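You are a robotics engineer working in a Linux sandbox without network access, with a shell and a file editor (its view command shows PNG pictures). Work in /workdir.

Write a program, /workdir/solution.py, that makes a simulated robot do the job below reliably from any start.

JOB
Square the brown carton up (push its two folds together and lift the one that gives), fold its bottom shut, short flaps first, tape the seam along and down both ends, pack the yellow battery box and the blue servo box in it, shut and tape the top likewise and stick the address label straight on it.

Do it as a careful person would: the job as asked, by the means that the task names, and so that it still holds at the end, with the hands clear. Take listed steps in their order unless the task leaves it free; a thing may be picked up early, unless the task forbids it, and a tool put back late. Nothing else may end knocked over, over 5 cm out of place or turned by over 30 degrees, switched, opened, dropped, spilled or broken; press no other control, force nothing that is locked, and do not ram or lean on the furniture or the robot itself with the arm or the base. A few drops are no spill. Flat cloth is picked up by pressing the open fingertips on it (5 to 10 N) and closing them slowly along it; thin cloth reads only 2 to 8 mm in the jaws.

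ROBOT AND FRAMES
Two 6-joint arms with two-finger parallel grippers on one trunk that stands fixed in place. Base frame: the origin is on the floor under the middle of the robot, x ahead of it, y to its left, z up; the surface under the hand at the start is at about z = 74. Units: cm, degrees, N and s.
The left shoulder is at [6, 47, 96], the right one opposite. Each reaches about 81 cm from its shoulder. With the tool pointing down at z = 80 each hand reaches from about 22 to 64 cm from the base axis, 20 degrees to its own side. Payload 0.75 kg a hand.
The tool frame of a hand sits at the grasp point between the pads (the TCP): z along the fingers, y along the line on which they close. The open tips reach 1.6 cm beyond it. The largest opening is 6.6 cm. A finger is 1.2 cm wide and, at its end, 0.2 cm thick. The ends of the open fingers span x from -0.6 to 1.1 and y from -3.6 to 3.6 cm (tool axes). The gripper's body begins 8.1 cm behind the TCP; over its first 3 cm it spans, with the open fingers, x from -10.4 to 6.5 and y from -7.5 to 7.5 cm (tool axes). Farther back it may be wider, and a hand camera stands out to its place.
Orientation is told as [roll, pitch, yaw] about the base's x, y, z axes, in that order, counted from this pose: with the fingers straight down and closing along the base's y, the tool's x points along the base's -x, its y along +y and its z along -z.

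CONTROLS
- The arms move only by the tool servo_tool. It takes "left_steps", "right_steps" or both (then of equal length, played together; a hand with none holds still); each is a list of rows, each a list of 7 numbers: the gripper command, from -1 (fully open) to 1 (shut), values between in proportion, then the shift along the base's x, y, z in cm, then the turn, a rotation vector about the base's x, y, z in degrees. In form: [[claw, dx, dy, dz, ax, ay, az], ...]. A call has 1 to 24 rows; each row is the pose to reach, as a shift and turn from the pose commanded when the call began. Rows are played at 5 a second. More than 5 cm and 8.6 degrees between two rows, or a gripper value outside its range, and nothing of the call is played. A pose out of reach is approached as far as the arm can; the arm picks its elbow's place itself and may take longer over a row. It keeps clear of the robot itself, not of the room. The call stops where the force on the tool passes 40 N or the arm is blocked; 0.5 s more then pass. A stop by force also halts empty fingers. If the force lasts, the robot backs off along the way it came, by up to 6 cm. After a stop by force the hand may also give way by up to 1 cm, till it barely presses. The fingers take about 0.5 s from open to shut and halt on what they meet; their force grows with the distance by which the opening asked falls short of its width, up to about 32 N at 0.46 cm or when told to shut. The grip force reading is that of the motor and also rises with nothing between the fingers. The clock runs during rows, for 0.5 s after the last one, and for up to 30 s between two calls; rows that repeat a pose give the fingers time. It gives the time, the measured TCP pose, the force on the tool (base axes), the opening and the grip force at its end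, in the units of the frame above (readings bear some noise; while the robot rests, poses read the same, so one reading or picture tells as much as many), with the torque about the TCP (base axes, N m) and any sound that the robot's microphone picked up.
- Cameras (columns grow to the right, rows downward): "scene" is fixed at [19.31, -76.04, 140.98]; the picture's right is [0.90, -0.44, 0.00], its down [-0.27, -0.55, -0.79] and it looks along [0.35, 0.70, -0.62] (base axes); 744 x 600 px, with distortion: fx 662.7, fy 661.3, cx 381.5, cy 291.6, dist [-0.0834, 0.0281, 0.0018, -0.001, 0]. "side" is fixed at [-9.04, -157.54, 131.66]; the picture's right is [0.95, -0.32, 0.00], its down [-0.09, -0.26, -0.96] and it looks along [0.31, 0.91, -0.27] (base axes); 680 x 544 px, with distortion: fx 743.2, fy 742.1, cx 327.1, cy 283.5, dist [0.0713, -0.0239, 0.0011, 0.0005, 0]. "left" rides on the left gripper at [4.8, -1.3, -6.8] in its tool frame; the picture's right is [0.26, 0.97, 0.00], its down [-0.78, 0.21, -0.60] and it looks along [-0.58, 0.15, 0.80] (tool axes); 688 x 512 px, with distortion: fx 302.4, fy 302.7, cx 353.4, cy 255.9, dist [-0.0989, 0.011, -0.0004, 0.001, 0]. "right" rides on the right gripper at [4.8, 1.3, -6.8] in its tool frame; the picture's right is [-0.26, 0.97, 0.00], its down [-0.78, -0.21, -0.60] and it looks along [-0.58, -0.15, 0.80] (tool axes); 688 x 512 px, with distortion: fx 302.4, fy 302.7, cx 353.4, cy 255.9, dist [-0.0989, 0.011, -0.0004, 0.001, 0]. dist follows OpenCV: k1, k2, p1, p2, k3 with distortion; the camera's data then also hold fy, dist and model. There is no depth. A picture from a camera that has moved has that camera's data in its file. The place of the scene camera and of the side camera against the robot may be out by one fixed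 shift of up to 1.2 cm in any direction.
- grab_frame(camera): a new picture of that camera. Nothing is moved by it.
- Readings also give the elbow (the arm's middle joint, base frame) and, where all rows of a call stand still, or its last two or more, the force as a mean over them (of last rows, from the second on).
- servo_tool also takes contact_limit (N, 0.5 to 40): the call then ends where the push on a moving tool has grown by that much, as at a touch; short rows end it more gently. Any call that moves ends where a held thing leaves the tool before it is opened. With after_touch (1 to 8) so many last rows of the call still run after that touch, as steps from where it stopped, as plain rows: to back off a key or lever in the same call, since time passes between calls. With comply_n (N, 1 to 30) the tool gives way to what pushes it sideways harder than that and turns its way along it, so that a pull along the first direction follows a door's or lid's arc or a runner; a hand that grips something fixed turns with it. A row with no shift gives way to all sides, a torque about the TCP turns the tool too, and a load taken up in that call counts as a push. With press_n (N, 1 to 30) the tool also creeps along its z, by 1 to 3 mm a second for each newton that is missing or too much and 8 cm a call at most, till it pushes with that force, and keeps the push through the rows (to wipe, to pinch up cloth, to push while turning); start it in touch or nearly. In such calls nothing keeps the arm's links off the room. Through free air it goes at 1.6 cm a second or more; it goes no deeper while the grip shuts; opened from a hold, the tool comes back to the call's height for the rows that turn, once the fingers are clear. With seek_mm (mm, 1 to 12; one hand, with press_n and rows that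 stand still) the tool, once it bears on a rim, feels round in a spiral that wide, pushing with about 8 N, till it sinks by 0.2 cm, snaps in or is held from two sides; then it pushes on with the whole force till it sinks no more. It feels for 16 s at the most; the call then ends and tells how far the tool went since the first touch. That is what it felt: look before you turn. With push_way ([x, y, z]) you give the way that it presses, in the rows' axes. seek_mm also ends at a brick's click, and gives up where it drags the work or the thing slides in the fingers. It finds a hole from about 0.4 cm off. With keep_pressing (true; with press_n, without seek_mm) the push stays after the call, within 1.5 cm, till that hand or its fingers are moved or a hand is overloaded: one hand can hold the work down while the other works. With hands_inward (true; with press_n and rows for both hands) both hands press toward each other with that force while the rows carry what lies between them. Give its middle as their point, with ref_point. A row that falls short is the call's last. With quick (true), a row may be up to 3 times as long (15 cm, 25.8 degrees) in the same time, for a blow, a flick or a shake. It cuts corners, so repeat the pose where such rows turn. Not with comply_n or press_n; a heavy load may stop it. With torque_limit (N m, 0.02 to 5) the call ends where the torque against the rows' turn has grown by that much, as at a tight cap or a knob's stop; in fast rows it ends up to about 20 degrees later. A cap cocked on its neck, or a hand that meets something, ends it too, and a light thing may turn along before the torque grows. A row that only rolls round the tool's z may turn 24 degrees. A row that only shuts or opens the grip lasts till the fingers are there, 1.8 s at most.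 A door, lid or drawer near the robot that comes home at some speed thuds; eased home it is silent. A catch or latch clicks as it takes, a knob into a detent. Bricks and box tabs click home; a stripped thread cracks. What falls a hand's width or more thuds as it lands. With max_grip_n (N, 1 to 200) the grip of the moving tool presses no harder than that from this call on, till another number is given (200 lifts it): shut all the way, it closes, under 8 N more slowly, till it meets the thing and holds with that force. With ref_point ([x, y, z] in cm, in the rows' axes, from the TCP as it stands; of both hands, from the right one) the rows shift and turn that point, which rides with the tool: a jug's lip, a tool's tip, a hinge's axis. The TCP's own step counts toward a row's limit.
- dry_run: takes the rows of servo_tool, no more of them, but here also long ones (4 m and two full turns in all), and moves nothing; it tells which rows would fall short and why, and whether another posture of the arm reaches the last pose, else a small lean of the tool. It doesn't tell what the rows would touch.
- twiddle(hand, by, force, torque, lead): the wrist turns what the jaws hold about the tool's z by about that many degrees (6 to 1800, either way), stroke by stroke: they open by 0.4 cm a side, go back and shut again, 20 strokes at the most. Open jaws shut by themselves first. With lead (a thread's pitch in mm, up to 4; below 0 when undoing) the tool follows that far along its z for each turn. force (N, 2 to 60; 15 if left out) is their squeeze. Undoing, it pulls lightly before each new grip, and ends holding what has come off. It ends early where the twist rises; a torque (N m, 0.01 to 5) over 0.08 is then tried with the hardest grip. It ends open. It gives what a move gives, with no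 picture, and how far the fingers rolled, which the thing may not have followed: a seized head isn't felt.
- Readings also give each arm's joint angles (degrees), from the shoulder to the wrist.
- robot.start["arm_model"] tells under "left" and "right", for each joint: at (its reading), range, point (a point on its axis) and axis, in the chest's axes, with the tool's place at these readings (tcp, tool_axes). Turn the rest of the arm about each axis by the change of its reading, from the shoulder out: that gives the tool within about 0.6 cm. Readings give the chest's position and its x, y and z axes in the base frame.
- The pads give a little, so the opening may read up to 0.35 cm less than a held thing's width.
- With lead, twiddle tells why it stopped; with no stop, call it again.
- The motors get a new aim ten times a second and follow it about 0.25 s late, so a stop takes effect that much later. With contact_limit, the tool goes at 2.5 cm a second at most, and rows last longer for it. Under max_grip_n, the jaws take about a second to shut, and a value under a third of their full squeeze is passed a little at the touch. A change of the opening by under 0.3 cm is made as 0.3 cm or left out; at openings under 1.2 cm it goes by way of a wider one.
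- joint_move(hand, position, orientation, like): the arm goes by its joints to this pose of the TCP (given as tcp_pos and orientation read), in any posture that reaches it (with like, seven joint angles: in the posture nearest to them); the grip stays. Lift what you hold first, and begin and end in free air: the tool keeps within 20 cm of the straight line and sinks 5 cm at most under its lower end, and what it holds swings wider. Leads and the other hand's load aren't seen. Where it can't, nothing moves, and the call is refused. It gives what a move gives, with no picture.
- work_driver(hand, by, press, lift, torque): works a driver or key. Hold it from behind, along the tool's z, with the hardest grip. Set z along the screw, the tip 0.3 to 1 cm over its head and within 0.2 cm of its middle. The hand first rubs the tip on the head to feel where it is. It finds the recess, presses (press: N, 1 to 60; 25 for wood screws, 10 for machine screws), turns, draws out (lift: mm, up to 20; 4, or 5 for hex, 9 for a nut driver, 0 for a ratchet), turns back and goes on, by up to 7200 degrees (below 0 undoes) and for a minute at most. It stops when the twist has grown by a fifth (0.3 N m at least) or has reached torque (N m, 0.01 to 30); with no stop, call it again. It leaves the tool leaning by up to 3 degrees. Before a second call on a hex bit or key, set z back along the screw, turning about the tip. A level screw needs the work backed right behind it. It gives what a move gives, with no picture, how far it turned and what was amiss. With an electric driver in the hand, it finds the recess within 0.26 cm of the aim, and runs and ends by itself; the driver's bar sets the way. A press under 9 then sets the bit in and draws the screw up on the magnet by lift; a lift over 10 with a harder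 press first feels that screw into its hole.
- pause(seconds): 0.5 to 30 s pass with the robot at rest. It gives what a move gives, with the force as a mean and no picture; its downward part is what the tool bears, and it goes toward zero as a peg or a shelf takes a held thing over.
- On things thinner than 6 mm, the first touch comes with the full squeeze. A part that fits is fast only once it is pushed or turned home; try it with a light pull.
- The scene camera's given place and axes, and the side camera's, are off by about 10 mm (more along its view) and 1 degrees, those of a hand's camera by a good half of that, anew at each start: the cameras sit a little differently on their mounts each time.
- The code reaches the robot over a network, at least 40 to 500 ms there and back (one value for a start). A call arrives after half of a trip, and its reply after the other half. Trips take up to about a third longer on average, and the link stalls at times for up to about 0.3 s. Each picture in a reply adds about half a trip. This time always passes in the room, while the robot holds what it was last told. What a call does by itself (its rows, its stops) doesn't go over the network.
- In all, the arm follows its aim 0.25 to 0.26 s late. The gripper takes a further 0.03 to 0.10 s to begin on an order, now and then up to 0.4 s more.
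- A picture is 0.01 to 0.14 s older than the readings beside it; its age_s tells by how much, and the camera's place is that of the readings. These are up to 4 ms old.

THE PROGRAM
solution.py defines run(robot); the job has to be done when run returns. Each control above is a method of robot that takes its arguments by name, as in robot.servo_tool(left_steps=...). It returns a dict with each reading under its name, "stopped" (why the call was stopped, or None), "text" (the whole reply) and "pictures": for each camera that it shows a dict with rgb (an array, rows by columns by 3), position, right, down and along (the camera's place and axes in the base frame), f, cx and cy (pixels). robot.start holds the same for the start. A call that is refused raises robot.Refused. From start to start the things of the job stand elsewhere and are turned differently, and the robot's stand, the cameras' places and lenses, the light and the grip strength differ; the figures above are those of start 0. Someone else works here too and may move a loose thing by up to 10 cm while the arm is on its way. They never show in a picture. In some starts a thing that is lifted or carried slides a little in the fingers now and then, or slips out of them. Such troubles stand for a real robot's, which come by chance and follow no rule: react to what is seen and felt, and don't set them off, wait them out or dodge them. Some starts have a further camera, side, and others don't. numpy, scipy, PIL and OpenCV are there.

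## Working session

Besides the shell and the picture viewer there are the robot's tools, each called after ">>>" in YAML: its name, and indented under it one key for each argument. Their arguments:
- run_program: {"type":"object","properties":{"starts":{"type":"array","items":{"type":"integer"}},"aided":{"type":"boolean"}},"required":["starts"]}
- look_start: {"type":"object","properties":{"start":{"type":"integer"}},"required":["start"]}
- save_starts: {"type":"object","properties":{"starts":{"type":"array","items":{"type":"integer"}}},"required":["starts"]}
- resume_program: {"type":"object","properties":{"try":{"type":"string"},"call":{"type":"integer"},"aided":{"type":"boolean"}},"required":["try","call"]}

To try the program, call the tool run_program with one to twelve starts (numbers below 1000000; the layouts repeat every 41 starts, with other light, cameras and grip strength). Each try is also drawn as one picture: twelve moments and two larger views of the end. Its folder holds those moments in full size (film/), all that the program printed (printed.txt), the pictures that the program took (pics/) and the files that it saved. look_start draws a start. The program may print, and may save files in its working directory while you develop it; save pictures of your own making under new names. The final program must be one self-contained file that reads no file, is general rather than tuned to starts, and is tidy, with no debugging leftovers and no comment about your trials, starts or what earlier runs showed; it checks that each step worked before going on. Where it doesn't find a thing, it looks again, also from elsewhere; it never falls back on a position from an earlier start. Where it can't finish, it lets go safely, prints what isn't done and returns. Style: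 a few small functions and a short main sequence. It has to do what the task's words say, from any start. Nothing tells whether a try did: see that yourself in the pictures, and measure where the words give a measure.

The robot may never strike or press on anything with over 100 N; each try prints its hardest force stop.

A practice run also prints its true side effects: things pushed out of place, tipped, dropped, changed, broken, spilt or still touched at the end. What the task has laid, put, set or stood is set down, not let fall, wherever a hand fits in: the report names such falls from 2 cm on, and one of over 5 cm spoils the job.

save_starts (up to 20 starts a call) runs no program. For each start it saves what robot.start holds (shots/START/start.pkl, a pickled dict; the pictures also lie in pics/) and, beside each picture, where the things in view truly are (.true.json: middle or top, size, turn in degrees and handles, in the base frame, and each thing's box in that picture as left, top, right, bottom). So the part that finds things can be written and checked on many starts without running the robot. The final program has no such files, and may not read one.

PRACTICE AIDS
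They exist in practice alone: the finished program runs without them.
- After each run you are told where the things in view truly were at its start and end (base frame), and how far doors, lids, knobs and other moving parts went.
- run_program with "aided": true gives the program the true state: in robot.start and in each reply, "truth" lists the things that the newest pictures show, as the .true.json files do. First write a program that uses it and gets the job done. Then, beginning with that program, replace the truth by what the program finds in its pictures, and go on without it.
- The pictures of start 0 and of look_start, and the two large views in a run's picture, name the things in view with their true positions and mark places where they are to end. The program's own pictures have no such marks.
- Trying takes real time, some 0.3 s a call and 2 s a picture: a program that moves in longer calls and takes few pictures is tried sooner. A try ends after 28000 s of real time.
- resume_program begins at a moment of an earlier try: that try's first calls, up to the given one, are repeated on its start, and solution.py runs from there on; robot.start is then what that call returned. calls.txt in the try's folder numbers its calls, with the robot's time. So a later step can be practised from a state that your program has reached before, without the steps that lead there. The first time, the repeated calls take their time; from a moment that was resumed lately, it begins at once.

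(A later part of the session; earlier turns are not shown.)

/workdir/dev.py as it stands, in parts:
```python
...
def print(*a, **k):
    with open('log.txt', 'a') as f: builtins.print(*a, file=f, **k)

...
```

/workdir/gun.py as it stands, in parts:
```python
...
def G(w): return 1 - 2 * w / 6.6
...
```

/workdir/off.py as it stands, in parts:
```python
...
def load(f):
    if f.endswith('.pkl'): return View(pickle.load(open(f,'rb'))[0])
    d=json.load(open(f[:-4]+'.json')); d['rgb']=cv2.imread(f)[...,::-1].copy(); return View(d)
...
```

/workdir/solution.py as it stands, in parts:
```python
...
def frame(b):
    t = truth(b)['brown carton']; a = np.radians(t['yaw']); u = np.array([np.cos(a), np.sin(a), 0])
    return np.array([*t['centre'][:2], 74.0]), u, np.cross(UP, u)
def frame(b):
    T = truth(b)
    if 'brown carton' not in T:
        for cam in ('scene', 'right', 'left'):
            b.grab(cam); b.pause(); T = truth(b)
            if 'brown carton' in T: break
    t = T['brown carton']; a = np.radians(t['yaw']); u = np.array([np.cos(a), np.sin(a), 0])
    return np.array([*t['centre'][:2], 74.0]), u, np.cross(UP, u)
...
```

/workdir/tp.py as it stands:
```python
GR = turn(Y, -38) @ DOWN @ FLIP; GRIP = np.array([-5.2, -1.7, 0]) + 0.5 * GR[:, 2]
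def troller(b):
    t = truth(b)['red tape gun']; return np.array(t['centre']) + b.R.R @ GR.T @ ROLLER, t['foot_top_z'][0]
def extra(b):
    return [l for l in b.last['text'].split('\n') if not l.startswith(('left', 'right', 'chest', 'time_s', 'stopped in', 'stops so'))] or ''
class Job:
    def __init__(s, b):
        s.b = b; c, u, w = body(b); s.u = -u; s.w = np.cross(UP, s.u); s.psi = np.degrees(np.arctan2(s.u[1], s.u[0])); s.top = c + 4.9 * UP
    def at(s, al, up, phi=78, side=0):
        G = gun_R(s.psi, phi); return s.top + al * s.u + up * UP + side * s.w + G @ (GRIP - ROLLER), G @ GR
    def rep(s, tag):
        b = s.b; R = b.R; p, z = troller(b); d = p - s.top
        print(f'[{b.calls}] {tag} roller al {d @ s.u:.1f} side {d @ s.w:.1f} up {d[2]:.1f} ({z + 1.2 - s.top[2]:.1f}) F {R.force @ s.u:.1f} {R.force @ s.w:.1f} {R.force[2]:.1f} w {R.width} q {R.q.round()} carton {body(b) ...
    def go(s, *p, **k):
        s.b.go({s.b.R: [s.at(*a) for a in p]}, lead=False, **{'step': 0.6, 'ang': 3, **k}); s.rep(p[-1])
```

View /workdir/v/a.png

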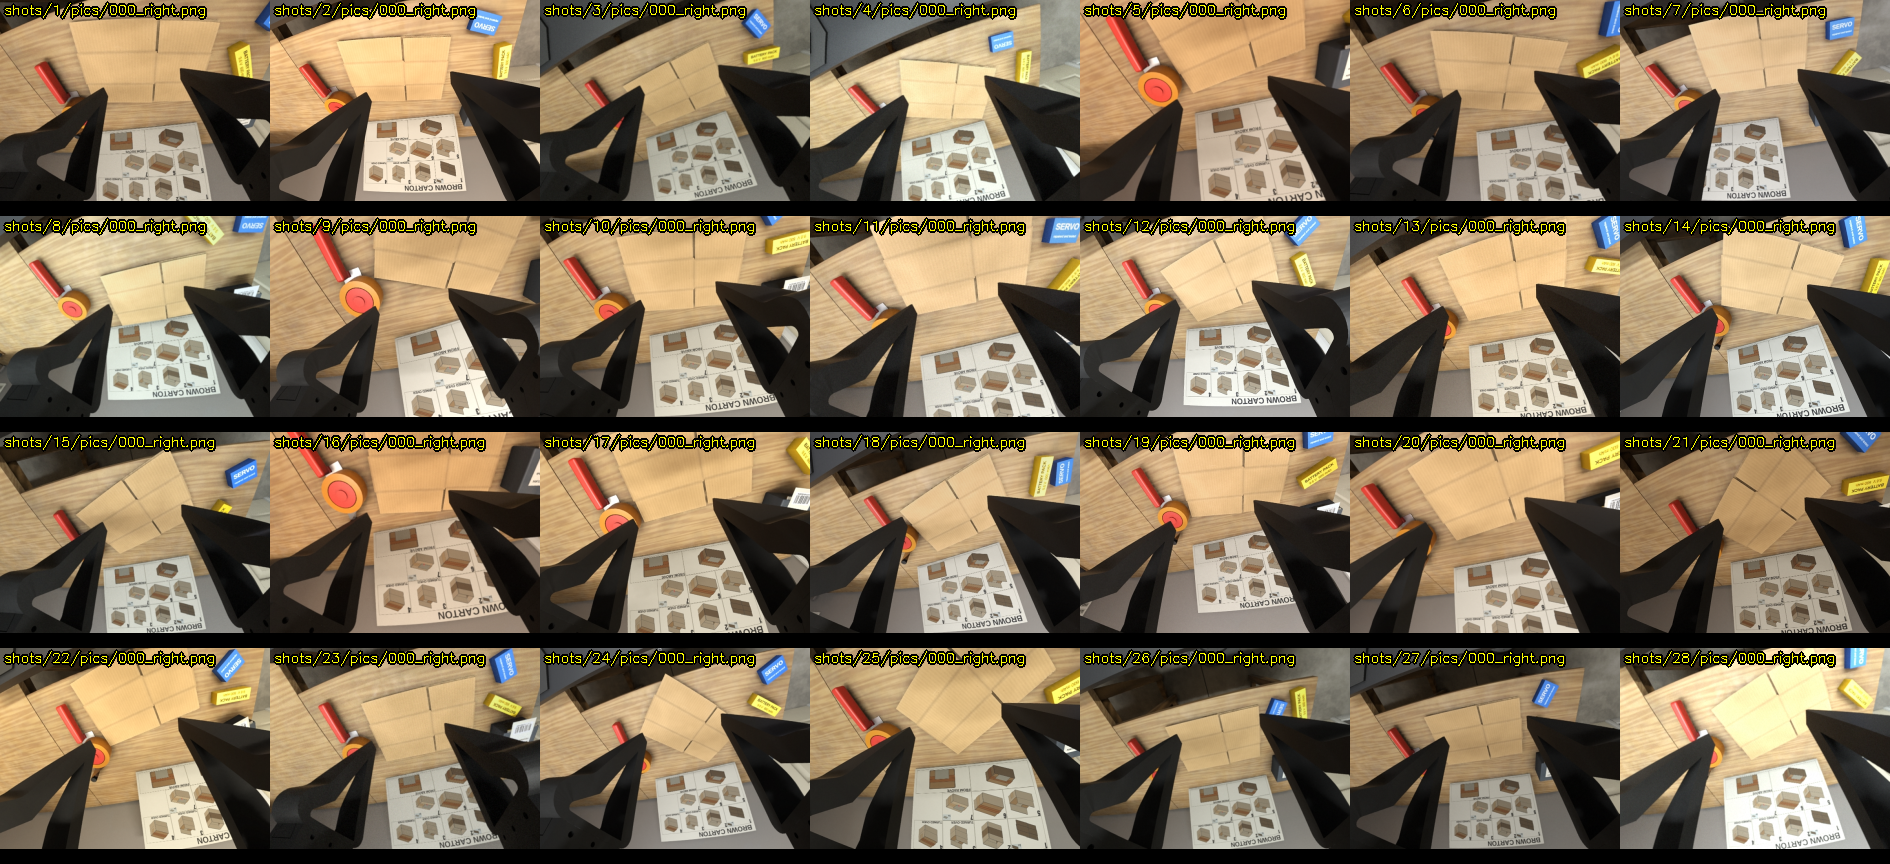

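```bash
mkdir -p /workdir/src /workdir/old && cd /workdir && cp lib.py cam.py dev.py gun.py tp.py old/ && cat > src/a_base.py <<'EOF'
"""Sets up a flat carton, tapes its bottom, packs two boxes, tapes its top and sticks the label on.

Lengths are in cm, angles in degrees. A hand's pose is the point between its fingertips and its tool axes.
"""
import itertools

import cv2
import numpy as np
from scipy import ndimage
from scipy.optimize import least_squares
from scipy.spatial.transform import Rotation

X, Y, UP = np.eye(3)
DOWN = np.diag([-1.0, 1.0, -1.0])       # tool axes with the fingers straight down
FLIP = np.diag([-1.0, -1.0, 1.0])       # half a roll of the hand
OPEN, SHUT = 6.6, 0.0                   # openings of the fingers
TABLE = 74.0
TIP = 1.6                               # from the TCP to the fingertips
FRICTION = np.array([0.25, 1.0, 0.6, 0, 0.3, 0])    # by how much each joint trails its command
JOINT_MIN = np.array([-175, -104, 16, -175, -105, -175])
JOINT_MAX = np.array([175, 70, 178, 175, 126, 175])


class Trouble(Exception):
    """A step did not work."""


# ---------------------------------------------------------------- geometry

def unit(v):
    v = np.asarray(v, float)
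    return v / np.linalg.norm(v)


def spin(vector):
    """The rotation matrix of a rotation vector."""
    return cv2.Rodrigues(np.radians(np.asarray(vector, float)))[0]


def turn(axis, angle):
    return spin(unit(axis) * angle)


def rotvec(R):
    return np.degrees(Rotation.from_matrix(R).as_rotvec())


def wrap(angle, period=360):
    return (angle + period / 2) % period - period / 2


def heading(angle):
    return turn(UP, angle) @ X


def bearing(v):
    return np.degrees(np.arctan2(v[1], v[0]))


def point(xy, z):
    return np.array([xy[0], xy[1], z], float)


def tool(z, y):
    """Tool axes with the fingers along z, closing along y."""
    z = unit(z)
    y = unit(np.asarray(y, float) - z * np.dot(y, z))
    return np.column_stack([np.cross(y, z), y, z])


def slant(way, dip):
    """Tool axes with the fingers pointing that way and dipped below the level, the camera underneath."""
    return tool(np.cos(np.radians(dip)) * unit(way) - np.sin(np.radians(dip)) * UP, np.cross(UP, way))


# ---------------------------------------------------------------- the arms

class Arm:
    """One arm: its kinematics, where it truly is (p, R), and where it was last sent (aim, aim_R)."""

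    def __init__(self, side):
        self.side = side
        self.mirror = np.array([1, 1, 1, 1, 1, 1] if side == 'right' else [-1, 1, 1, -1, 1, -1])
        self.shoulder = np.array([6, -47 * self.mirror[0], 96.0])
        self.offset = np.zeros(6)       # true joint angles less the readings
        self.mount = np.zeros(6)        # shift and turn of the hand camera on its mount
        self.grip = OPEN

    def forward(self, q):
        a = q * self.mirror
        upper = spin(a[0] * UP) @ spin(a[1] * Y)
        fore = upper @ spin(a[2] * Y)
        R = fore @ spin(a[3] * UP) @ spin(a[4] * Y) @ spin(a[5] * UP)
        return self.shoulder + upper @ [5.95, 0, 30] + 30 * fore[:, 2] + (20 + TIP) * R[:, 2], R

    def joints(self, p, R, near=None):
        """The joint angles for a pose, or None beyond reach."""
        w = p - (20 + TIP) * R[:, 2] - self.shoulder
        waist, r, upper = bearing(w), np.hypot(w[0], w[1]), np.hypot(5.95, 30)
        c = (w @ w - upper ** 2 - 900) / (60 * upper)
        if abs(c) > 1:
            return None
        bend, crank = np.arccos(c), np.arctan2(5.95, 30)
        lift = np.degrees(np.arctan2(r, w[2]) - np.arctan2(30 * np.sin(bend), upper + 30 * np.cos(bend)) - crank)
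        elbow = np.degrees(bend + crank)
        M = (spin(waist * UP) @ spin((lift + elbow) * Y)).T @ R
        pitch = np.degrees(np.arccos(np.clip(M[2, 2], -1, 1)))
        q = np.array([waist, lift, elbow, bearing(M[:, 2]), pitch, bearing(M[2] * [-1, 1, 1])])
        both = [wrap(q) * self.mirror, wrap(q + [0, 0, 0, 180, -2 * pitch, 180]) * self.mirror]
        return both[0] if near is None else min(both, key=lambda s: np.abs(s - near).sum())

    def slack(self, p, R):
        """How far the nearest joint is from its end at this pose; below 0 it is out of reach."""
        q = self.joints(p, R)
        return -99.0 if q is None else min(np.min(q - JOINT_MIN), np.min(JOINT_MAX - q))

    def true_pose(self, q, p, R, offset):
        """Where a pose that is read at these joint angles truly is."""
        (p0, R0), (p1, R1) = self.forward(q), self.forward(q + offset)
        return p + p1 - p0, R1 @ R0.T @ R

    def read(self, reply):
        r = {k[len(self.side) + 1:]: v for k, v in reply.items() if k.startswith(self.side + '_')}
        R = Rotation.from_euler('xyz', r['orientation'], degrees=True).as_matrix() @ DOWN
        self.q = np.delete(np.array(r['joint angles'], float), 2)
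        self.reading = (self.q, np.array(r['tcp_pos']) + TIP * R[:, 2], R)
        self.p, self.R = self.true_pose(*self.reading, self.offset)
        self.force = np.array(r.get('mean force', r['force']), float)
        self.width = r['width']

    def rest(self):
        """After a stop, aim and command are where the hand is."""
        self.aim, self.aim_R = self.p, self.R
        self.told, self.told_R = self.reading[1:]
        self.lead = np.zeros(6)

    def trim(self):
        """In free air, the next move makes up for what the hand misses its aim by."""
        self.told = self.told + self.p - self.aim
        self.told_R = self.R @ self.aim_R.T @ self.told_R

    def commands(self, path, lead):
        """What to tell the arm for a path: less the joints' offsets, and ahead by what friction holds back."""
        out, last = [], self.joints(self.aim, self.aim_R, self.q)
        last = self.q + self.offset if last is None else last
        for p, R, grip in path:
            q = self.joints(p, R, last)
            if q is None:
                raise Trouble(f'the {self.side} hand cannot reach {np.round(p)}')
            if lead:
                self.lead = np.clip(self.lead + 8 * FRICTION * (q - last), -FRICTION, FRICTION)
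            out.append((*self.forward(q - self.offset + self.lead), grip))
            last = q
        return out

    def rows(self, commands):
        """Rows for servo_tool, counted from what the arm was last told."""
        tcp, R0 = self.told - TIP * self.told_R[:, 2], self.told_R
        self.told, self.told_R = commands[-1][:2]
        return [[float(v) for v in (1 - 2 * grip / OPEN, *(p - TIP * R[:, 2] - tcp), *rotvec(R @ R0.T))]
                for p, R, grip in commands]


def interpolate(starts, goals, step, sweep):
    """For each arm, evenly spaced poses from its start through its goals; the arms pass their goals together."""
    paths, now = {arm: [] for arm in goals}, starts
    for k in range(max(map(len, goals.values()))):
        to = {}
        for arm, stops in goals.items():
            stop = tuple(stops[min(k, len(stops) - 1)]) + (None, None)
            to[arm] = [old if new is None else new for old, new in zip(now[arm], stop)]
        turns = {arm: rotvec(to[arm][1] @ now[arm][1].T) for arm in goals}
        need = max(max(np.linalg.norm(to[arm][0] - now[arm][0]) / step, np.linalg.norm(turns[arm]) / sweep)
                   for arm in goals)
        for t in np.linspace(0, 1, max(1, int(np.ceil(need - 1e-6))) + 1)[1:]:
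            for arm in goals:
                (p, R, _), (p1, _, grip) = now[arm], to[arm]
                paths[arm].append((p + t * (p1 - p), spin(t * turns[arm]) @ R, grip))
        now = to
    return paths


class Bot:
    """Moves both arms, in true coordinates."""

    def __init__(self, robot):
        self.robot = robot
        self.L, self.R = self.arms = Arm('left'), Arm('right')
        self.note(robot.start)
        for arm in self.arms:
            arm.rest()

    def note(self, reply):
        self.reply = reply
        for arm in self.arms:
            arm.read(reply)

    def pause(self, seconds=0.5):
        self.note(self.robot.pause(seconds=seconds))

    def play(self, paths, free=False, lead=True, **options):
        """Plays a path for each arm. Gives the reason of a stop, or None."""
        feels = 'press_n' in options
        commands = {arm: arm.commands(path, lead and not feels) for arm, path in paths.items()}
        commands = interpolate({arm: (arm.told, arm.told_R, arm.grip) for arm in paths}, commands, 4.5, 8)
        for arm, path in paths.items():
            arm.aim, arm.aim_R, arm.grip = path[-1]
        for i in range(0, max(map(len, commands.values())), 24):
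            rows = {arm.side + '_steps': arm.rows(c[i:i + 24]) for arm, c in commands.items()}
            self.note(self.robot.servo_tool(**rows, **options))
            why = self.reply['stopped'] or ('out of reach' if 'out of reach' in self.reply['text'] else None)
            if why or feels:
                for arm in paths:
                    arm.rest()
            if why:
                return why
        if free:
            for arm in paths:
                arm.trim()
        return None

    def go(self, goals, step=2.5, sweep=5.5, **options):
        """Straight moves through goals = {arm: [(p, R, grip), ...]}; what is None or left out stays."""
        starts = {arm: (arm.aim, arm.aim_R, arm.grip) for arm in goals}
        return self.play(interpolate(starts, goals, step, sweep), **options)

    def move(self, arm, p=None, R=None, grip=None, **options):
        return self.go({arm: [(p, R, grip)]}, **options)

    def travel(self, goals):
        """A move through free air to goals = {arm: (p, R, grip)}, in which each joint turns evenly."""
        ends = {arm: (arm.q + arm.offset, arm.joints(p, R)) for arm, (p, R, _) in goals.items()}
        if any(q is None for _, q in ends.values()):
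            raise Trouble('a pose is out of reach')
        n = int(max(np.abs(q1 - q0) @ [1.5, 1.5, 1.2, 0.7, 0.7, 0.7] for q0, q1 in ends.values()) / 6) + 2
        why = self.play({arm: [(*arm.forward(q0 + t * (q1 - q0)), goals[arm][2]) for t in np.arange(1, n + 1) / n]
                         for arm, (q0, q1) in ends.items()}, free=True)
        if why:
            raise Trouble(f'the way is blocked ({why})')
EOF
cat > pick_survey.py <<'EOF'
exec(open('/workdir/src/a_base.py').read())
np.set_printoptions(precision=2,suppress=True,linewidth=160)
CAM={'left':(np.array([4.8,-1.3,-8.4]),np.array([[0.26,0.97,0],[-0.78,0.21,-0.6],[-0.58,0.15,0.8]]).T),'right':(np.array([4.8,1.3,-8.4]),np.array([[-0.26,0.97,0],[-0.78,-0.21,-0.6],[-0.58,-0.15,0.8]]).T)}
rng=np.random.default_rng(0)
for side in ('right','left'):
    a=Arm(side); c,C=CAM[side]; cand=[]
    while len(cand)<1500:
        tip=np.array([rng.uniform(28,48),rng.uniform(-48,-12) if side=='right' else rng.uniform(6,32),rng.uniform(95,102)])
        az=bearing(tip-a.shoulder)+rng.uniform(-100,100); e=rng.uniform(30,90)
        R=slant(heading(az),e); R=turn(R[:,2],rng.uniform(-180,180))@R
        q=a.joints(tip,R)
        if a.slack(tip,R)<15 or q[4]<25 or abs(q[3])>85 or abs(q[5])>125 or q[2]>140: continue
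        cam=tip+R@c; d=R@C[:,2]
        if d[2]>-0.8: continue
        hit=cam+d*(74-cam[2])/d[2]
        if not (34<hit[0]<52 and (-42<hit[1]<-5 if side=='right' else -12<hit[1]<14)): continue
        ex=np.array([tip+R@v for v in ([-10.4,0,-11.2],[6.5,0,-8],[0,7.5,-10],[0,-7.5,-10])])
        if ex[:,2].min()<95 or ex[:,0].max()>54 or ex[:,0].min()<22: continue
        if (ex[:,1].max()>-8 if side=='right' else ex[:,1].min()<2): continue
        cand.append((q.round(),hit))
    def campose(q,x):
        p,R=a.forward(q+x[:6]); return p+R@(c+x[6:9]),R@spin(x[9:12])@C
    def J(q):
        p0,R0=campose(q,np.zeros(12)); cols=[]
        for k in range(12):
            p,R=campose(q,np.eye(12)[k]*.01); cols.append(np.r_[p-p0,rotvec(R@R0.T)]/.01)
        d=p0-[40,-10,74]; G=np.zeros((6,7)); G[:3,:3]=np.eye(3); G[3:,3:6]=np.eye(3); G[:3,3:6]=np.cross(np.eye(3),d).T*np.pi/180; G[:3,6]=d/100
        return np.c_[np.array(cols).T,G]/np.array([.05]*3+[.1]*3)[:,None]
    Js=[J(q) for q,_ in cand]; Hs=np.array([j.T@j for j in Js])
    prior=np.diag(1/np.array([.3,.3,.3,3,3,3,.6,.6,.9,.6,.6,.6,5,5,.05,.05,.05,5,20])**2)
    W=np.zeros((19,19))
    for q,_ in cand[:60]:
        p0,_=a.forward(q); T=np.zeros((3,19))
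        for k in range(6): T[:,k]=(a.forward(q+np.eye(6)[k]*.01)[0]-p0)/.01
        d=p0-[40,-10,74]; T[:,12:15]=np.eye(3); T[:,15:18]=np.cross(np.eye(3),d).T*np.pi/180; W+=T.T@T/60
    sel=list(rng.choice(len(cand),7))
    for it in range(28):
        k=it%7; H=prior+sum(Hs[s] for i,s in enumerate(sel) if i!=k)
        cost=np.einsum('nij,ji->n',np.linalg.inv(H+Hs),W); sel[k]=int(cost.argmin())
    print(side,'rms tip',np.sqrt(cost.min()),np.sqrt(np.diag(np.linalg.inv(prior+sum(Hs[s] for s in sel))))[:12])
    q0=np.array([45,15,80,0,85,45.])
    order=min(itertools.permutations(sel),key=lambda o:sum(np.abs(u-v).max() for u,v in zip([q0]+[cand[s][0] for s in o],[cand[s][0] for s in o])))
    for s in order: print(cand[s][0].astype(int).tolist(),cand[s][1][:2],a.forward(cand[s][0])[0])
EOF
python3 pick_survey.py
```

```text
right rms tip 0.057474742002345605 [0.3  0.06 0.07 0.04 0.05 0.59 0.04 0.06 0.05 0.05 0.04 0.59]
[-17, 10, 107, 55, 80, 95] [ 34.59 -27.95] [ 45.14 -40.75  98.32]
[-35, -19, 136, 63, 68, 84] [ 38.96 -33.6 ] [ 37.26 -47.11 100.91]
[35, -10, 137, 79, 39, 18] [40.06 -6.15] [ 28.21 -15.16  96.35]
[31, 29, 72, 31, 90, 14] [45.57 -7.02] [ 39.41 -13.95  95.46]
[41, -29, 139, -56, 66, -53] [ 51.38 -38.71] [ 34.34 -44.04 101.49]
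[54, 30, 75, -52, 93, -121] [ 43.89 -34.78] [ 45.97 -20.91  98.71]
[40, 31, 53, -17, 99, -110] [ 38.37 -12.87] [ 47.67 -20.18 101.14]
left rms tip 0.06410681024213505 [0.3  0.07 0.09 0.05 0.05 0.59 0.04 0.05 0.07 0.05 0.04 0.59]
[32, 40, 48, 45, 94, 100] [34.    7.58] [ 42.74   6.07 100.92]
[59, 5, 93, -1, 56, 101] [49.1  13.17] [ 30.85   6.26 101.78]
[7, -19, 140, 74, 40, 104] [35.61 13.4 ] [37.91 29.64 99.05]
[40, 30, 74, 41, 89, 1] [34.66 -8.73] [31.89  6.78 95.84]
[9, 10, 93, 35, 96, -12] [47.52 12.38] [ 37.79  29.49 101.12]
[47, 33, 54, -10, 79, -99] [42.28 -7.55] [47.22  8.19 98.85]
[70, 10, 110, -69, 42, -112] [42.79  8.3 ] [35.22  6.17 97.  ]
```

```bash
cd /workdir && cat > src/b_sight.py <<'EOF'


# ---------------------------------------------------------------- the hand cameras

CAMERA = {'left': ([4.8, -1.3, -8.4], [-0.58, 0.15, 0.8]), 'right': ([4.8, 1.3, -8.4], [-0.58, -0.15, 0.8])}
ASIDE = {'left': [28, 42, 104], 'right': [30, -56, 102]}
SURVEY = {      # joint angles from which the cameras see the table with the wrists set very differently
    'left': [[7, -19, 140, 74, 40, 104], [9, 10, 93, 35, 96, -12], [40, 30, 74, 41, 89, 1],
             [32, 40, 48, 45, 94, 100], [59, 5, 93, -1, 56, 101], [47, 33, 54, -10, 79, -99],
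             [70, 10, 110, -69, 42, -112]],
    'right': [[-35, -19, 136, 63, 68, 84], [-17, 10, 107, 55, 80, 95], [35, -10, 137, 79, 39, 18],
              [31, 29, 72, 31, 90, 14], [40, 31, 53, -17, 99, -110], [54, 30, 75, -52, 93, -121],
              [41, -29, 139, -56, 66, -53]]}


class View:
    """A picture from a hand camera: projects points and casts rays in the base frame."""

    def __init__(self, picture, arm):
        self.arm, self.reading = arm, arm.reading
        self.rgb = np.ascontiguousarray(picture['rgb'])
        self.K = np.array([[picture['f'], 0, picture['cx']], [0, picture.get('fy', picture['f']), picture['cy']],
                           [0, 0, 1.0]])
        self.dist = np.array(picture.get('dist', np.zeros(5)), float)
        u, _, vt = np.linalg.svd(np.column_stack([picture['right'], picture['down'], picture['along']]))
        _, p, R = arm.reading
        self.in_hand = R.T @ (picture['position'] - p), R.T @ u @ vt
        self.place(arm.offset, arm.mount)

    def place(self, offset, mount):
        p, R = self.arm.true_pose(*self.reading, offset)
        self.p, self.R = p + R @ (self.in_hand[0] + mount[:3]), R @ spin(mount[3:]) @ self.in_hand[1]

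    def project(self, points):
        c = (points - self.p) @ self.R
        x, y = (np.clip(c[..., k] / np.maximum(c[..., 2], 1e-3), -1.7, 1.7) for k in (0, 1))
        k1, k2, p1, p2, k3 = self.dist
        r2 = np.minimum(x * x + y * y, 3.0)
        k = 1 + r2 * (k1 + r2 * (k2 + r2 * k3))
        bent = x * k + 2 * p1 * x * y + p2 * (r2 + 2 * x * x), y * k + p1 * (r2 + 2 * y * y) + 2 * p2 * x * y
        return np.stack(bent, -1) * self.K[[0, 1], [0, 1]] + self.K[:2, 2]

    def rays(self, pixels):
        """In the camera's axes."""
        flat = cv2.undistortPointsIter(np.reshape(pixels, (-1, 1, 2)).astype(float), self.K, self.dist, None, None,
                                       (cv2.TERM_CRITERIA_COUNT, 25, 0))[:, 0]
        return np.column_stack([flat, np.ones(len(flat))])

    def sample(self, image, points):
        """The image's values where the points are seen; zero outside the picture."""
        pixels = self.project(points).astype(np.float32)
        rows = pixels.reshape(-1, pixels.shape[-2], 2)
        values = np.concatenate([cv2.remap(image, part, None, cv2.INTER_LINEAR)
                                 for part in np.array_split(rows, len(rows) // 30000 + 1)])
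        return values.reshape(pixels.shape[:-1] + image.shape[2:])

    def sees(self, points):
        """Whether the points are in the picture and not behind the open fingers."""
        return self.sample(self.arm.clear, points) > 0.99


def grid(low, high, z, per_cm):
    """Level points in rows of y and columns of x."""
    x, y = np.meshgrid(*(np.arange(a, b, 1 / per_cm) for a, b in zip(low, high)))
    return np.stack([x, y, np.full_like(x, z)], -1)


def clear_part(views):
    """The part of a camera's picture that its own fingers do not hide: they alone stay dark in all views."""
    brightest = np.max([v.rgb.mean(2) for v in views], 0)
    dark = ndimage.binary_opening(brightest < 0.42 * np.percentile(brightest, 75), iterations=2)
    clear = ~ndimage.binary_dilation(dark, iterations=6)
    return ndimage.binary_erosion(clear, iterations=4).astype(np.float32)


def table_features(view):
    """Places, rays and descriptors of the features in a view, found as if seen from straight above."""
    low, per_cm = np.array([18, -60]), 11
    points = grid(low, [72, 32], TABLE, per_cm)
    steep = np.linalg.norm(points - view.p, axis=-1) < 1.8 * (view.p[2] - TABLE)
    mask = cv2.erode((view.sees(points) & steep).astype(np.uint8), np.ones((7, 7)))
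    image = view.sample(view.rgb[..., 2] // 2 + view.rgb[..., 1] // 2, points)
    found, descriptors = cv2.SIFT_create(contrastThreshold=0.006).detectAndCompute(image, mask)
    best = np.argsort([-f.response for f in found])[:2500]
    places = np.array([point(low + np.array(found[k].pt) / per_cm - 0.25 / per_cm, TABLE) for k in best])
    return places, view.rays(view.project(places)), descriptors[best]


def matched_rays(views):
    """For features seen in two views: the views' numbers and the two rays."""
    features, out = [table_features(v) for v in views], []
    for (i, a), (j, b) in itertools.combinations(enumerate(features), 2):
        pairs = np.array([(m.queryIdx, m.trainIdx) for m, other in cv2.BFMatcher().knnMatch(a[2], b[2], k=2)
                          if m.distance < 0.82 * other.distance], int).reshape(-1, 2)
        pairs = pairs[np.linalg.norm(a[0][pairs[:, 0]] - b[0][pairs[:, 1]], axis=1) < 10]
        if len(pairs) >= 10:
            _, good = cv2.findHomography(a[0][pairs[:, 0], :2], b[0][pairs[:, 1], :2], cv2.RANSAC, 0.3)
            if good is not None and good.sum() >= 10:
                out += [(i, j, a[1][m], b[1][n]) for m, n in pairs[good.ravel() > 0][:80]]
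    return [np.array(column) for column in zip(*out)]


def calibrate(arms, views):
    """Finds the joints' offsets and the cameras' mounts at which all views agree about the table."""
    first, second, *rays = matched_rays(views)
    spread = np.tile([0.25, 0.25, 0.25, 3, 3, 3, 0.7, 0.7, 0.9, 0.5, 0.5, 0.5], 2)

    def misses(x):
        """How far two rays miss each other, and how high over the table they meet."""
        for arm, part in zip(arms, x.reshape(2, 2, 6)):
            arm.offset, arm.mount = part
        for v in views:
            v.place(v.arm.offset, v.arm.mount)
        places, axes = np.array([v.p for v in views]), np.array([v.R for v in views])
        ways = [np.einsum('nij,nj->ni', axes[k], ray) for k, ray in zip((first, second), rays)]
        slopes = [w[:, :2] / w[:, 2:] for w in ways]
        hits = [places[k, :2] + s * (TABLE - places[k, 2:]) for k, s in zip((first, second), slopes)]
        gap, parallax = hits[0] - hits[1], slopes[0] - slopes[1]
        size = np.linalg.norm(parallax, axis=1)
        return ((gap[:, 0] * parallax[:, 1] - gap[:, 1] * parallax[:, 0]) / size,
                -(gap * parallax).sum(1) / size ** 2, size)

    def errors(x, noise, relief):
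        miss, height, size = misses(x)
        e = np.concatenate([miss / noise, height / np.hypot(relief, noise / size)])
        return np.concatenate([np.sign(e) * np.sqrt(np.log1p(e * e)) * 0.5, x / spread])

    x = np.zeros(24)
    for noise, relief in ((1.0, 1.0), (0.2, 1.0), (0.08, 0.5), (0.06, 0.1)):
        x = least_squares(errors, x, args=(noise, relief), x_scale=spread, max_nfev=12).x
    miss, height, _ = misses(x)
    print('CAL', len(miss), np.bincount(np.r_[first, second], minlength=len(views)), np.median(np.abs(miss)), np.percentile(height, [10, 25, 50, 75, 90]), x.reshape(2, 12))  #DEV
    return np.median(np.abs(miss))


def photo(bot, arm):
    return View(bot.robot.grab_frame(camera=arm.side)['pictures'][arm.side], arm)


def stand_aside(bot, *arms):
    """The hands rise and go to the sides."""
    bot.go({arm: [(point(arm.aim, max(arm.aim[2], 96)),)] for arm in arms})
    bot.travel({arm: (np.array(ASIDE[arm.side], float), DOWN, OPEN) for arm in arms})


def survey(bot):
    """Looks over the table with both hands, and calibrates them on what they see."""
    views = []
    stand_aside(bot, *bot.arms)
    for arm in bot.arms:
        for q in SURVEY[arm.side]:
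            bot.travel({arm: (*arm.forward(np.array(q, float)), OPEN)})
            bot.pause()
            views.append(photo(bot, arm))
        stand_aside(bot, arm)
        arm.clear = clear_part([v for v in views if v.arm is arm])
    keep('survey', views)  #DEV
    if calibrate(bot.arms, views) > 0.15:
        raise Trouble('the hand cameras do not agree')
    for arm in bot.arms:
        arm.read(bot.reply)
        arm.rest()
    return views
EOF
cat > src/z_dev.py <<'EOF'

# ---------------------------------------------------------------- development helpers
import pickle, os, builtins, time, traceback, io
np.set_printoptions(precision=2, suppress=True, linewidth=200)
def print(*a, **k):
    with open('log.txt', 'a') as f: builtins.print(*a, file=f, **k)
TRUTH = {}
class Spy:
    def __init__(s, robot, calls=0):
        s.r, s.calls, s.start, s.Refused = robot, calls, robot.start, robot.Refused; s.see(robot.start); s.time = 0
    def see(s, r):
        for t in r.get('truth') or []: TRUTH[t['name'].replace('brown carton ', '')] = dict(t, call=s.calls)
    def __getattr__(s, name):
        def f(**kw):
            s.calls += 1; r = getattr(s.r, name)(**kw); s.see(r); s.time = r.get('time_s', s.time)
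            more = [l[:160] for l in r['text'].split('\n') if 'heard' in l or 'reach' in l or 'left the' in l or 'slid' in l]
            if r.get('stopped') or more: print(f'    ![{s.calls}]', (r.get('stopped') or '')[:130], *more)
            return r
        return f
class _P(pickle.Pickler):
    def persistent_id(s, o): return 'robot' if isinstance(o, Spy) else None
    def reducer_override(s, o):
        if type(o).__name__ in CLASSES: return _new, (type(o).__name__,), o.__dict__
        if o is _new: return str, ('_new',)
        return NotImplemented
def _plain(o, memo):
    """program objects as plain data"""
    if isinstance(o, Spy): return None
    if type(o).__name__ in ('Arm', 'Bot', 'View', 'Job', 'Carton', 'Thing', 'Frame'):
        if id(o) not in memo:
            memo[id(o)] = d = {'__c': type(o).__name__}
            d.update({k: _plain(v, memo) for k, v in o.__dict__.items() if k not in ('cache', 'reply')})
        return memo[id(o)]
    if isinstance(o, dict): return {k: _plain(v, memo) for k, v in o.items()}
    if isinstance(o, (list, tuple)): return type(o)(_plain(v, memo) for v in o)
    return o
def _alive(o, memo):
    if isinstance(o, dict) and '__c' in o:
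        if id(o) not in memo:
            memo[id(o)] = x = object.__new__(globals()[o['__c']])
            x.__dict__.update({k: _alive(v, memo) for k, v in o.items() if k != '__c'})
        return memo[id(o)]
    if isinstance(o, dict): return {k: _alive(v, memo) for k, v in o.items()}
    if isinstance(o, (list, tuple)): return type(o)(_alive(v, memo) for v in o)
    return o
def keep(tag, what):
    k = len([f for f in os.listdir('.') if f.endswith('.pk')])
    pickle.dump((_plain(what, {}), TRUTH), open(f'{k:02}_{tag}.pk', 'wb'))
def fetch(path):
    what, truth = pickle.load(open(path, 'rb')); return _alive(what, {}), truth
def shot(bot, tag, cams=('scene', 'side')):
    for c in cams:
        try: cv2.imwrite(f'{bot.robot.calls:03}_{tag}_{c}.png', bot.robot.grab_frame(camera=c)['pictures'][c]['rgb'][..., ::-1])
        except bot.robot.Refused: bot.robot.calls -= 0
EOF
python3 - <<'EOF'
import re
s=open('/workdir/src/z_dev.py').read()
a=s.index('class _P'); b=s.index('def _plain'); open('/workdir/src/z_dev.py','w').write(s[:a]+s[b:])
EOF
cat > b.sh <<'EOF'
#!/bin/bash
cd /workdir; cat src/[a-y]_*.py src/z_dev.py "$@" > solution.py; python3 -c "import solution"
EOF
cat > o.py <<'EOF'
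import glob,sys,json
exec(''.join(open(f).read() for f in sorted(glob.glob('/workdir/src/?_*.py')))); print=builtins.print
EOF
cat > e.py <<'EOF'
def run(robot):
    bot = Bot(Spy(robot)); t = time.process_time()
    views = survey(bot); print('time', bot.robot.time, time.process_time() - t, bot.robot.calls)
    for c in ('scene', 'left', 'right'): bot.robot.grab_frame(camera=c)
    bot.pause(); keep('end', bot)
EOF
./b.sh e.py; python3 - <<'EOF'
exec(open('/workdir/o.py').read())
for side in SURVEY:
    a=Arm(side); q0=a.joints(np.array(ASIDE[side],float),DOWN); qs=[q0]+[np.array(q,float) for q in SURVEY[side]]+[q0]
    for u,v in zip(qs,qs[1:]):
        E=np.array([[p+R@k for k in ([0,3.6,0],[0,-3.6,0],[-10.4,0,-11.2],[6.5,0,-8],[0,7.5,-10],[0,-7.5,-10])] for p,R in (a.forward(u+t*(v-u)) for t in np.linspace(0,1,30))]).reshape(-1,3)
        print(side,v.round(),E.min(0),E.max(0))
EOF
```

```text
left [  7. -19. 140.  74.  40. 104.] [21.5  26.71 97.23] [ 40.11  49.5  115.2 ]
left [  9.  10.  93.  35.  96. -12.] [25.97 24.32 97.23] [ 51.39  41.8  113.41]
left [40. 30. 74. 41. 89.  1.] [30.63  4.29 93.56] [ 51.72  40.44 113.41]
left [ 32.  40.  48.  45.  94. 100.] [30.63  2.76 93.56] [ 53.44  19.54 111.09]
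left [ 59.   5.  93.  -1.  56. 101.] [23.89  2.98 99.71] [ 53.44  19.54 114.02]
left [ 47.  33.  54. -10.  79. -99.] [23.89 -1.9  98.1 ] [ 50.14  17.16 115.41]
left [  70.   10.  110.  -69.   42. -112.] [23.33  0.7  95.56] [ 50.14  15.87 109.97]
left [ 13. -25. 115.  -0.  90.  13.] [21.5   3.54 95.56] [ 43.37  49.5  115.2 ]
right [-35. -19. 136.  63.  68.  84.] [ 23.5  -63.5   97.99] [ 40.4  -44.32 113.2 ]
right [-17.  10. 107.  55.  80.  95.] [ 25.12 -58.85  96.8 ] [ 49.69 -39.15 110.64]
right [ 35. -10. 137.  79.  39.  18.] [ 22.45 -53.91  93.95] [ 49.97 -13.78 108.21]
right [31. 29. 72. 31. 90. 14.] [ 22.45 -28.77  93.86] [ 53.34  -8.07 110.  ]
right [  40.   31.   53.  -17.   99. -110.] [ 36.79 -24.15  93.8 ] [ 53.34  -7.17 111.77]
right [  54.   30.   75.  -52.   93. -121.] [ 31.52 -24.27  96.4 ] [ 51.91  -9.01 111.77]
right [ 41. -29. 139. -56.  66. -53.] [ 22.28 -46.03  96.4 ] [ 47.3   -9.01 114.01]
right [-21. -19. 114.   0.  85. -21.] [ 22.16 -63.5   98.71] [ 40.42 -31.76 113.2 ]
```

>>> run_program:
  starts: [13,28,21,16]
  aided: true

```text
start 13: the program ran to its end; ended at 203 s after 67 calls; force stops 0; side effects: none; picture: runs/075_start13/film.png
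truly, at the start (base frame, cm): brown carton middle [37.1, 2.3, 74.2], turned -90.0 degrees; yellow battery box middle [39.3, 23.6, 75.7], turned -106.0 degrees; brown carton inside top [33.2, 2.3, 81.3], turned -90.0 degrees; blue servo box middle [30.3, 22.1, 75.4], turned 24.0 degrees; address label middle [51.9, 19.0, 81.5], turned -102.0 degrees; brown carton back bottom flap middle [29.0, -11.7, 75.1], turned to 0.0 degrees (shut 90.0, open 0.0); brown carton back wall middle [37.1, -11.7, 75.1], turned to 178.0 degrees (shut 90.0, open 0.0); brown carton right bottom flap middle [29.4, -14.7, 74.4], turned to -0.0 degrees (shut 90.0, open 0.0); brown carton front bottom flap middle [29.0, 2.3, 74.2], turned to 0.0 degrees (shut 90.0, open 0.0); brown carton left bottom flap middle [29.4, 5.3, 74.8], turned to 0.0 degrees (shut 90.0, open 0.0); brown carton right wall middle [37.2, -14.8, 74.4], turned to 2.0 degrees (shut 90.0, open 0.0); brown carton left wall middle [37.1, 5.3, 74.8], turned to 2.0 degrees (shut 90.0, open 0.0); brown carton back top flap middle [45.3, -11.7, 75.1], turned to 0.0 degrees (shut 90.0, open 0.0); brown carton right top flap middle [44.9, -14.7, 74.4], turned to -0.0 degrees (shut 90.0, open 0.0); brown carton front top flap middle [45.3, 2.3, 74.2], turned to 0.0 degrees (shut 90.0, open 0.0); brown carton left top flap middle [44.9, 5.3, 74.8], turned to 0.0 degrees (shut 90.0, open 0.0)
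truly, at the end (base frame, cm): brown carton middle [37.1, 2.3, 74.2], turned -90.0 degrees; yellow battery box middle [39.3, 23.6, 75.7], turned -106.0 degrees; brown carton inside top [33.2, 2.3, 81.3], turned -90.0 degrees; blue servo box middle [30.3, 22.1, 75.4], turned 24.0 degrees; address label middle [51.9, 19.0, 81.5], turned -102.0 degrees; red tape gun middle [42.9, -31.5, 76.9], turned -1.0 degrees
truly, parts that move: brown carton back bottom flap turns from 90 (shut) to 0 (open) degrees: 0 at the start, 0 to 0 on the way, 0 at the end; brown carton back wall turns from 90 (shut) to 0 (open) degrees: 178 at the start, 178 to 178 on the way, 178 at the end; brown carton right bottom flap turns from 90 (shut) to 0 (open) degrees: -0 at the start, -0 to -0 on the way, -0 at the end; brown carton front bottom flap turns from 90 (shut) to 0 (open) degrees: 0 at the start, 0 to 0 on the way, 0 at the end; brown carton left bottom flap turns from 90 (shut) to 0 (open) degrees: 0 at the start, 0 to 0 on the way, 0 at the end; brown carton right wall turns from 90 (shut) to 0 (open) degrees: 2 at the start, 2 to 2 on the way, 2 at the end; brown carton left wall turns from 90 (shut) to 0 (open) degrees: 2 at the start, 2 to 2 on the way, 2 at the end; brown carton back top flap turns from 90 (shut) to 0 (open) degrees: 0 at the start, 0 to 0 on the way, 0 at the end

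start 28: the program ran to its end; ended at 178 s after 66 calls; force stops 0; side effects: none; picture: runs/075_start28/film.png
truly, at the start (base frame, cm): brown carton middle [41.3, -11.7, 74.2], turned -74.0 degrees; yellow battery box middle [43.0, 7.2, 75.7], turned -132.0 degrees; brown carton inside top [37.5, -12.8, 81.3], turned -74.0 degrees; blue servo box middle [31.6, 6.3, 75.4], turned 2.0 degrees; address label middle [59.8, 8.1, 81.5], turned -81.0 degrees; brown carton back bottom flap middle [37.5, -27.4, 75.1], turned to 0.0 degrees (shut 90.0, open 0.0); brown carton left wall middle [40.5, -8.8, 74.8], turned to 2.0 degrees (shut 90.0, open 0.0); brown carton right bottom flap middle [38.7, -30.2, 74.4], turned to -0.0 degrees (shut 90.0, open 0.0); brown carton back wall middle [45.3, -25.2, 75.1], turned to 178.0 degrees (shut 90.0, open 0.0); brown carton left bottom flap middle [33.0, -11.0, 74.8], turned to 0.0 degrees (shut 90.0, open 0.0); brown carton front bottom flap middle [33.5, -14.0, 74.2], turned to 0.0 degrees (shut 90.0, open 0.0); brown carton left top flap middle [47.9, -6.7, 74.8], turned to 0.0 degrees (shut 90.0, open 0.0); brown carton right wall middle [46.1, -28.1, 74.4], turned to 2.0 degrees (shut 90.0, open 0.0); brown carton front top flap middle [49.1, -9.4, 74.2], turned to 0.0 degrees (shut 90.0, open 0.0); brown carton back top flap middle [53.1, -22.9, 75.1], turned to 0.0 degrees (shut 90.0, open 0.0); label feeder middle [62.4, 8.5, 77.7], turned -81.0 degrees
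truly, at the end (base frame, cm): brown carton middle [41.3, -11.7, 74.2], turned -74.0 degrees; yellow battery box middle [43.0, 7.2, 75.7], turned -132.0 degrees; brown carton inside top [37.5, -12.8, 81.3], turned -74.0 degrees; blue servo box middle [31.6, 6.3, 75.4], turned 2.0 degrees; address label middle [59.8, 8.1, 81.5], turned -81.0 degrees; red tape gun middle [46.4, -45.4, 76.9], turned -3.0 degrees; brown carton right bottom flap middle [38.7, -30.2, 74.4], turned to -0.0 degrees (shut 90.0, open 0.0); brown carton back bottom flap middle [37.5, -27.4, 75.1], turned to 0.0 degrees (shut 90.0, open 0.0); brown carton right wall middle [46.1, -28.1, 74.4], turned to 2.0 degrees (shut 90.0, open 0.0); brown carton back wall middle [45.3, -25.2, 75.1], turned to 178.0 degrees (shut 90.0, open 0.0)
truly, parts that move: brown carton back bottom flap turns from 90 (shut) to 0 (open) degrees: 0 at the start, 0 to 0 on the way, 0 at the end; brown carton left wall turns from 90 (shut) to 0 (open) degrees: 2 at the start, 2 to 2 on the way, 2 at the end; brown carton right bottom flap turns from 90 (shut) to 0 (open) degrees: -0 at the start, -0 to -0 on the way, -0 at the end; brown carton back wall turns from 90 (shut) to 0 (open) degrees: 178 at the start, 178 to 178 on the way, 178 at the end; brown carton left bottom flap turns from 90 (shut) to 0 (open) degrees: 0 at the start, 0 to 0 on the way, 0 at the end; brown carton front bottom flap turns from 90 (shut) to 0 (open) degrees: 0 at the start, 0 to 0 on the way, 0 at the end; brown carton left top flap turns from 90 (shut) to 0 (open) degrees: 0 at the start, 0 to 0 on the way, 0 at the end; brown carton right wall turns from 90 (shut) to 0 (open) degrees: 2 at the start, 2 to 2 on the way, 2 at the end

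start 21: the program ran to its end; ended at 190 s after 67 calls; force stops 0; side effects: none; picture: runs/075_start21/film.png
truly, at the start (base frame, cm): brown carton middle [41.4, -5.5, 74.2], turned -52.0 degrees; yellow battery box middle [45.2, 17.9, 75.7], turned -90.0 degrees; brown carton inside top [38.3, -8.0, 81.3], turned -52.0 degrees; blue servo box middle [32.9, 15.3, 75.4], turned 44.0 degrees; address label middle [55.2, 18.6, 81.5], turned -86.0 degrees; brown carton left bottom flap middle [33.4, -8.0, 74.8], turned to 0.0 degrees (shut 90.0, open 0.0); brown carton front bottom flap middle [35.0, -10.6, 74.2], turned to 0.0 degrees (shut 90.0, open 0.0); brown carton left wall middle [39.5, -3.2, 74.8], turned to 2.0 degrees (shut 90.0, open 0.0); label feeder middle [57.8, 18.8, 77.7], turned -86.0 degrees; brown carton left top flap middle [45.6, 1.7, 74.8], turned to 0.0 degrees (shut 90.0, open 0.0); brown carton back bottom flap middle [43.7, -21.5, 75.1], turned to 0.0 degrees (shut 90.0, open 0.0); brown carton front top flap middle [47.8, -0.5, 74.2], turned to 0.0 degrees (shut 90.0, open 0.0); brown carton back wall middle [50.1, -16.5, 75.1], turned to 178.0 degrees (shut 90.0, open 0.0); brown carton right bottom flap middle [45.9, -23.7, 74.4], turned to -0.0 degrees (shut 90.0, open 0.0); brown carton right wall middle [52.0, -18.9, 74.4], turned to 2.0 degrees (shut 90.0, open 0.0); brown carton back top flap middle [56.4, -11.4, 75.1], turned to 0.0 degrees (shut 90.0, open 0.0)
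truly, at the end (base frame, cm): brown carton middle [41.4, -5.5, 74.2], turned -52.0 degrees; yellow battery box middle [45.2, 17.9, 75.7], turned -90.0 degrees; brown carton inside top [38.3, -8.0, 81.3], turned -52.0 degrees; blue servo box middle [32.9, 15.3, 75.4], turned 44.0 degrees; address label middle [55.2, 18.6, 81.5], turned -86.0 degrees; red tape gun middle [50.6, -35.1, 76.9], turned -5.0 degrees
truly, parts that move: brown carton left bottom flap turns from 90 (shut) to 0 (open) degrees: 0 at the start, 0 to 0 on the way, 0 at the end; brown carton front bottom flap turns from 90 (shut) to 0 (open) degrees: 0 at the start, 0 to 0 on the way, 0 at the end; brown carton left wall turns from 90 (shut) to 0 (open) degrees: 2 at the start, 2 to 2 on the way, 2 at the end; brown carton left top flap turns from 90 (shut) to 0 (open) degrees: 0 at the start, 0 to 0 on the way, 0 at the end; brown carton back bottom flap turns from 90 (shut) to 0 (open) degrees: 0 at the start, 0 to 0 on the way, 0 at the end; brown carton front top flap turns from 90 (shut) to 0 (open) degrees: 0 at the start, 0 to 0 on the way, 0 at the end; brown carton back wall turns from 90 (shut) to 0 (open) degrees: 178 at the start, 178 to 178 on the way, 178 at the end; brown carton right bottom flap turns from 90 (shut) to 0 (open) degrees: -0 at the start, -0 to -0 on the way, -0 at the end

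start 16: the program ran to its end; ended at 180 s after 66 calls; force stops 0; side effects: none; picture: runs/075_start16/film.png
truly, at the start (base frame, cm): yellow battery box middle [35.3, -0.9, 75.7], turned -176.0 degrees; brown carton inside top [45.8, -17.5, 81.3], turned -101.0 degrees; blue servo box middle [35.6, 8.6, 75.4], turned -177.0 degrees; address label middle [48.7, 1.2, 81.5], turned -98.0 degrees; brown carton back wall middle [47.1, -32.0, 75.1], turned to 178.0 degrees (shut 90.0, open 0.0); brown carton back bottom flap middle [39.1, -30.5, 75.1], turned to 0.0 degrees (shut 90.0, open 0.0); brown carton right wall middle [46.6, -35.0, 74.4], turned to 2.0 degrees (shut 90.0, open 0.0); brown carton right bottom flap middle [39.0, -33.5, 74.4], turned to -0.0 degrees (shut 90.0, open 0.0); label feeder middle [51.2, 0.9, 77.7], turned -98.0 degrees; brown carton back top flap middle [55.1, -33.5, 75.1], turned to 0.0 degrees (shut 90.0, open 0.0); brown carton right top flap middle [54.2, -36.4, 74.4], turned to -0.0 degrees (shut 90.0, open 0.0); red tape gun middle [43.5, -51.2, 76.9], turned 7.0 degrees; brown carton front bottom flap middle [41.7, -16.7, 74.2], turned to 0.0 degrees (shut 90.0, open 0.0); brown carton left wall middle [50.3, -15.3, 74.8], turned to 2.0 degrees (shut 90.0, open 0.0); brown carton left bottom flap middle [42.7, -13.9, 74.8], turned to 0.0 degrees (shut 90.0, open 0.0); brown carton front top flap middle [57.7, -19.8, 74.2], turned to 0.0 degrees (shut 90.0, open 0.0)
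truly, at the end (base frame, cm): yellow battery box middle [35.3, -0.9, 75.7], turned -176.0 degrees; brown carton inside top [45.8, -17.5, 81.3], turned -101.0 degrees; blue servo box middle [35.6, 8.6, 75.4], turned -177.0 degrees; address label middle [48.7, 1.2, 81.5], turned -98.0 degrees; red tape gun middle [43.5, -51.2, 76.9], turned 7.0 degrees; brown carton right bottom flap middle [39.0, -33.5, 74.4], turned to -0.0 degrees (shut 90.0, open 0.0); brown carton back bottom flap middle [39.1, -30.5, 75.1], turned to 0.0 degrees (shut 90.0, open 0.0); brown carton right wall middle [46.6, -35.0, 74.4], turned to 2.0 degrees (shut 90.0, open 0.0); brown carton back wall middle [47.1, -32.0, 75.1], turned to 178.0 degrees (shut 90.0, open 0.0); brown carton right top flap middle [54.2, -36.4, 74.4], turned to -0.0 degrees (shut 90.0, open 0.0); brown carton back top flap middle [55.1, -33.5, 75.1], turned to 0.0 degrees (shut 90.0, open 0.0)
truly, parts that move: brown carton back wall turns from 90 (shut) to 0 (open) degrees: 178 at the start, 178 to 178 on the way, 178 at the end; brown carton back bottom flap turns from 90 (shut) to 0 (open) degrees: 0 at the start, 0 to 0 on the way, 0 at the end; brown carton right wall turns from 90 (shut) to 0 (open) degrees: 2 at the start, 2 to 2 on the way, 2 at the end; brown carton right bottom flap turns from 90 (shut) to 0 (open) degrees: -0 at the start, -0 to -0 on the way, -0 at the end; brown carton back top flap turns from 90 (shut) to 0 (open) degrees: 0 at the start, 0 to 0 on the way, 0 at the end; brown carton right top flap turns from 90 (shut) to 0 (open) degrees: -0 at the start, -0 to -0 on the way, -0 at the end; brown carton front bottom flap turns from 90 (shut) to 0 (open) degrees: 0 at the start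, 0 to 0 on the way, 0 at the end; brown carton left wall turns from 90 (shut) to 0 (open) degrees: 2 at the start, 2 to 2 on the way, 2 at the end
```

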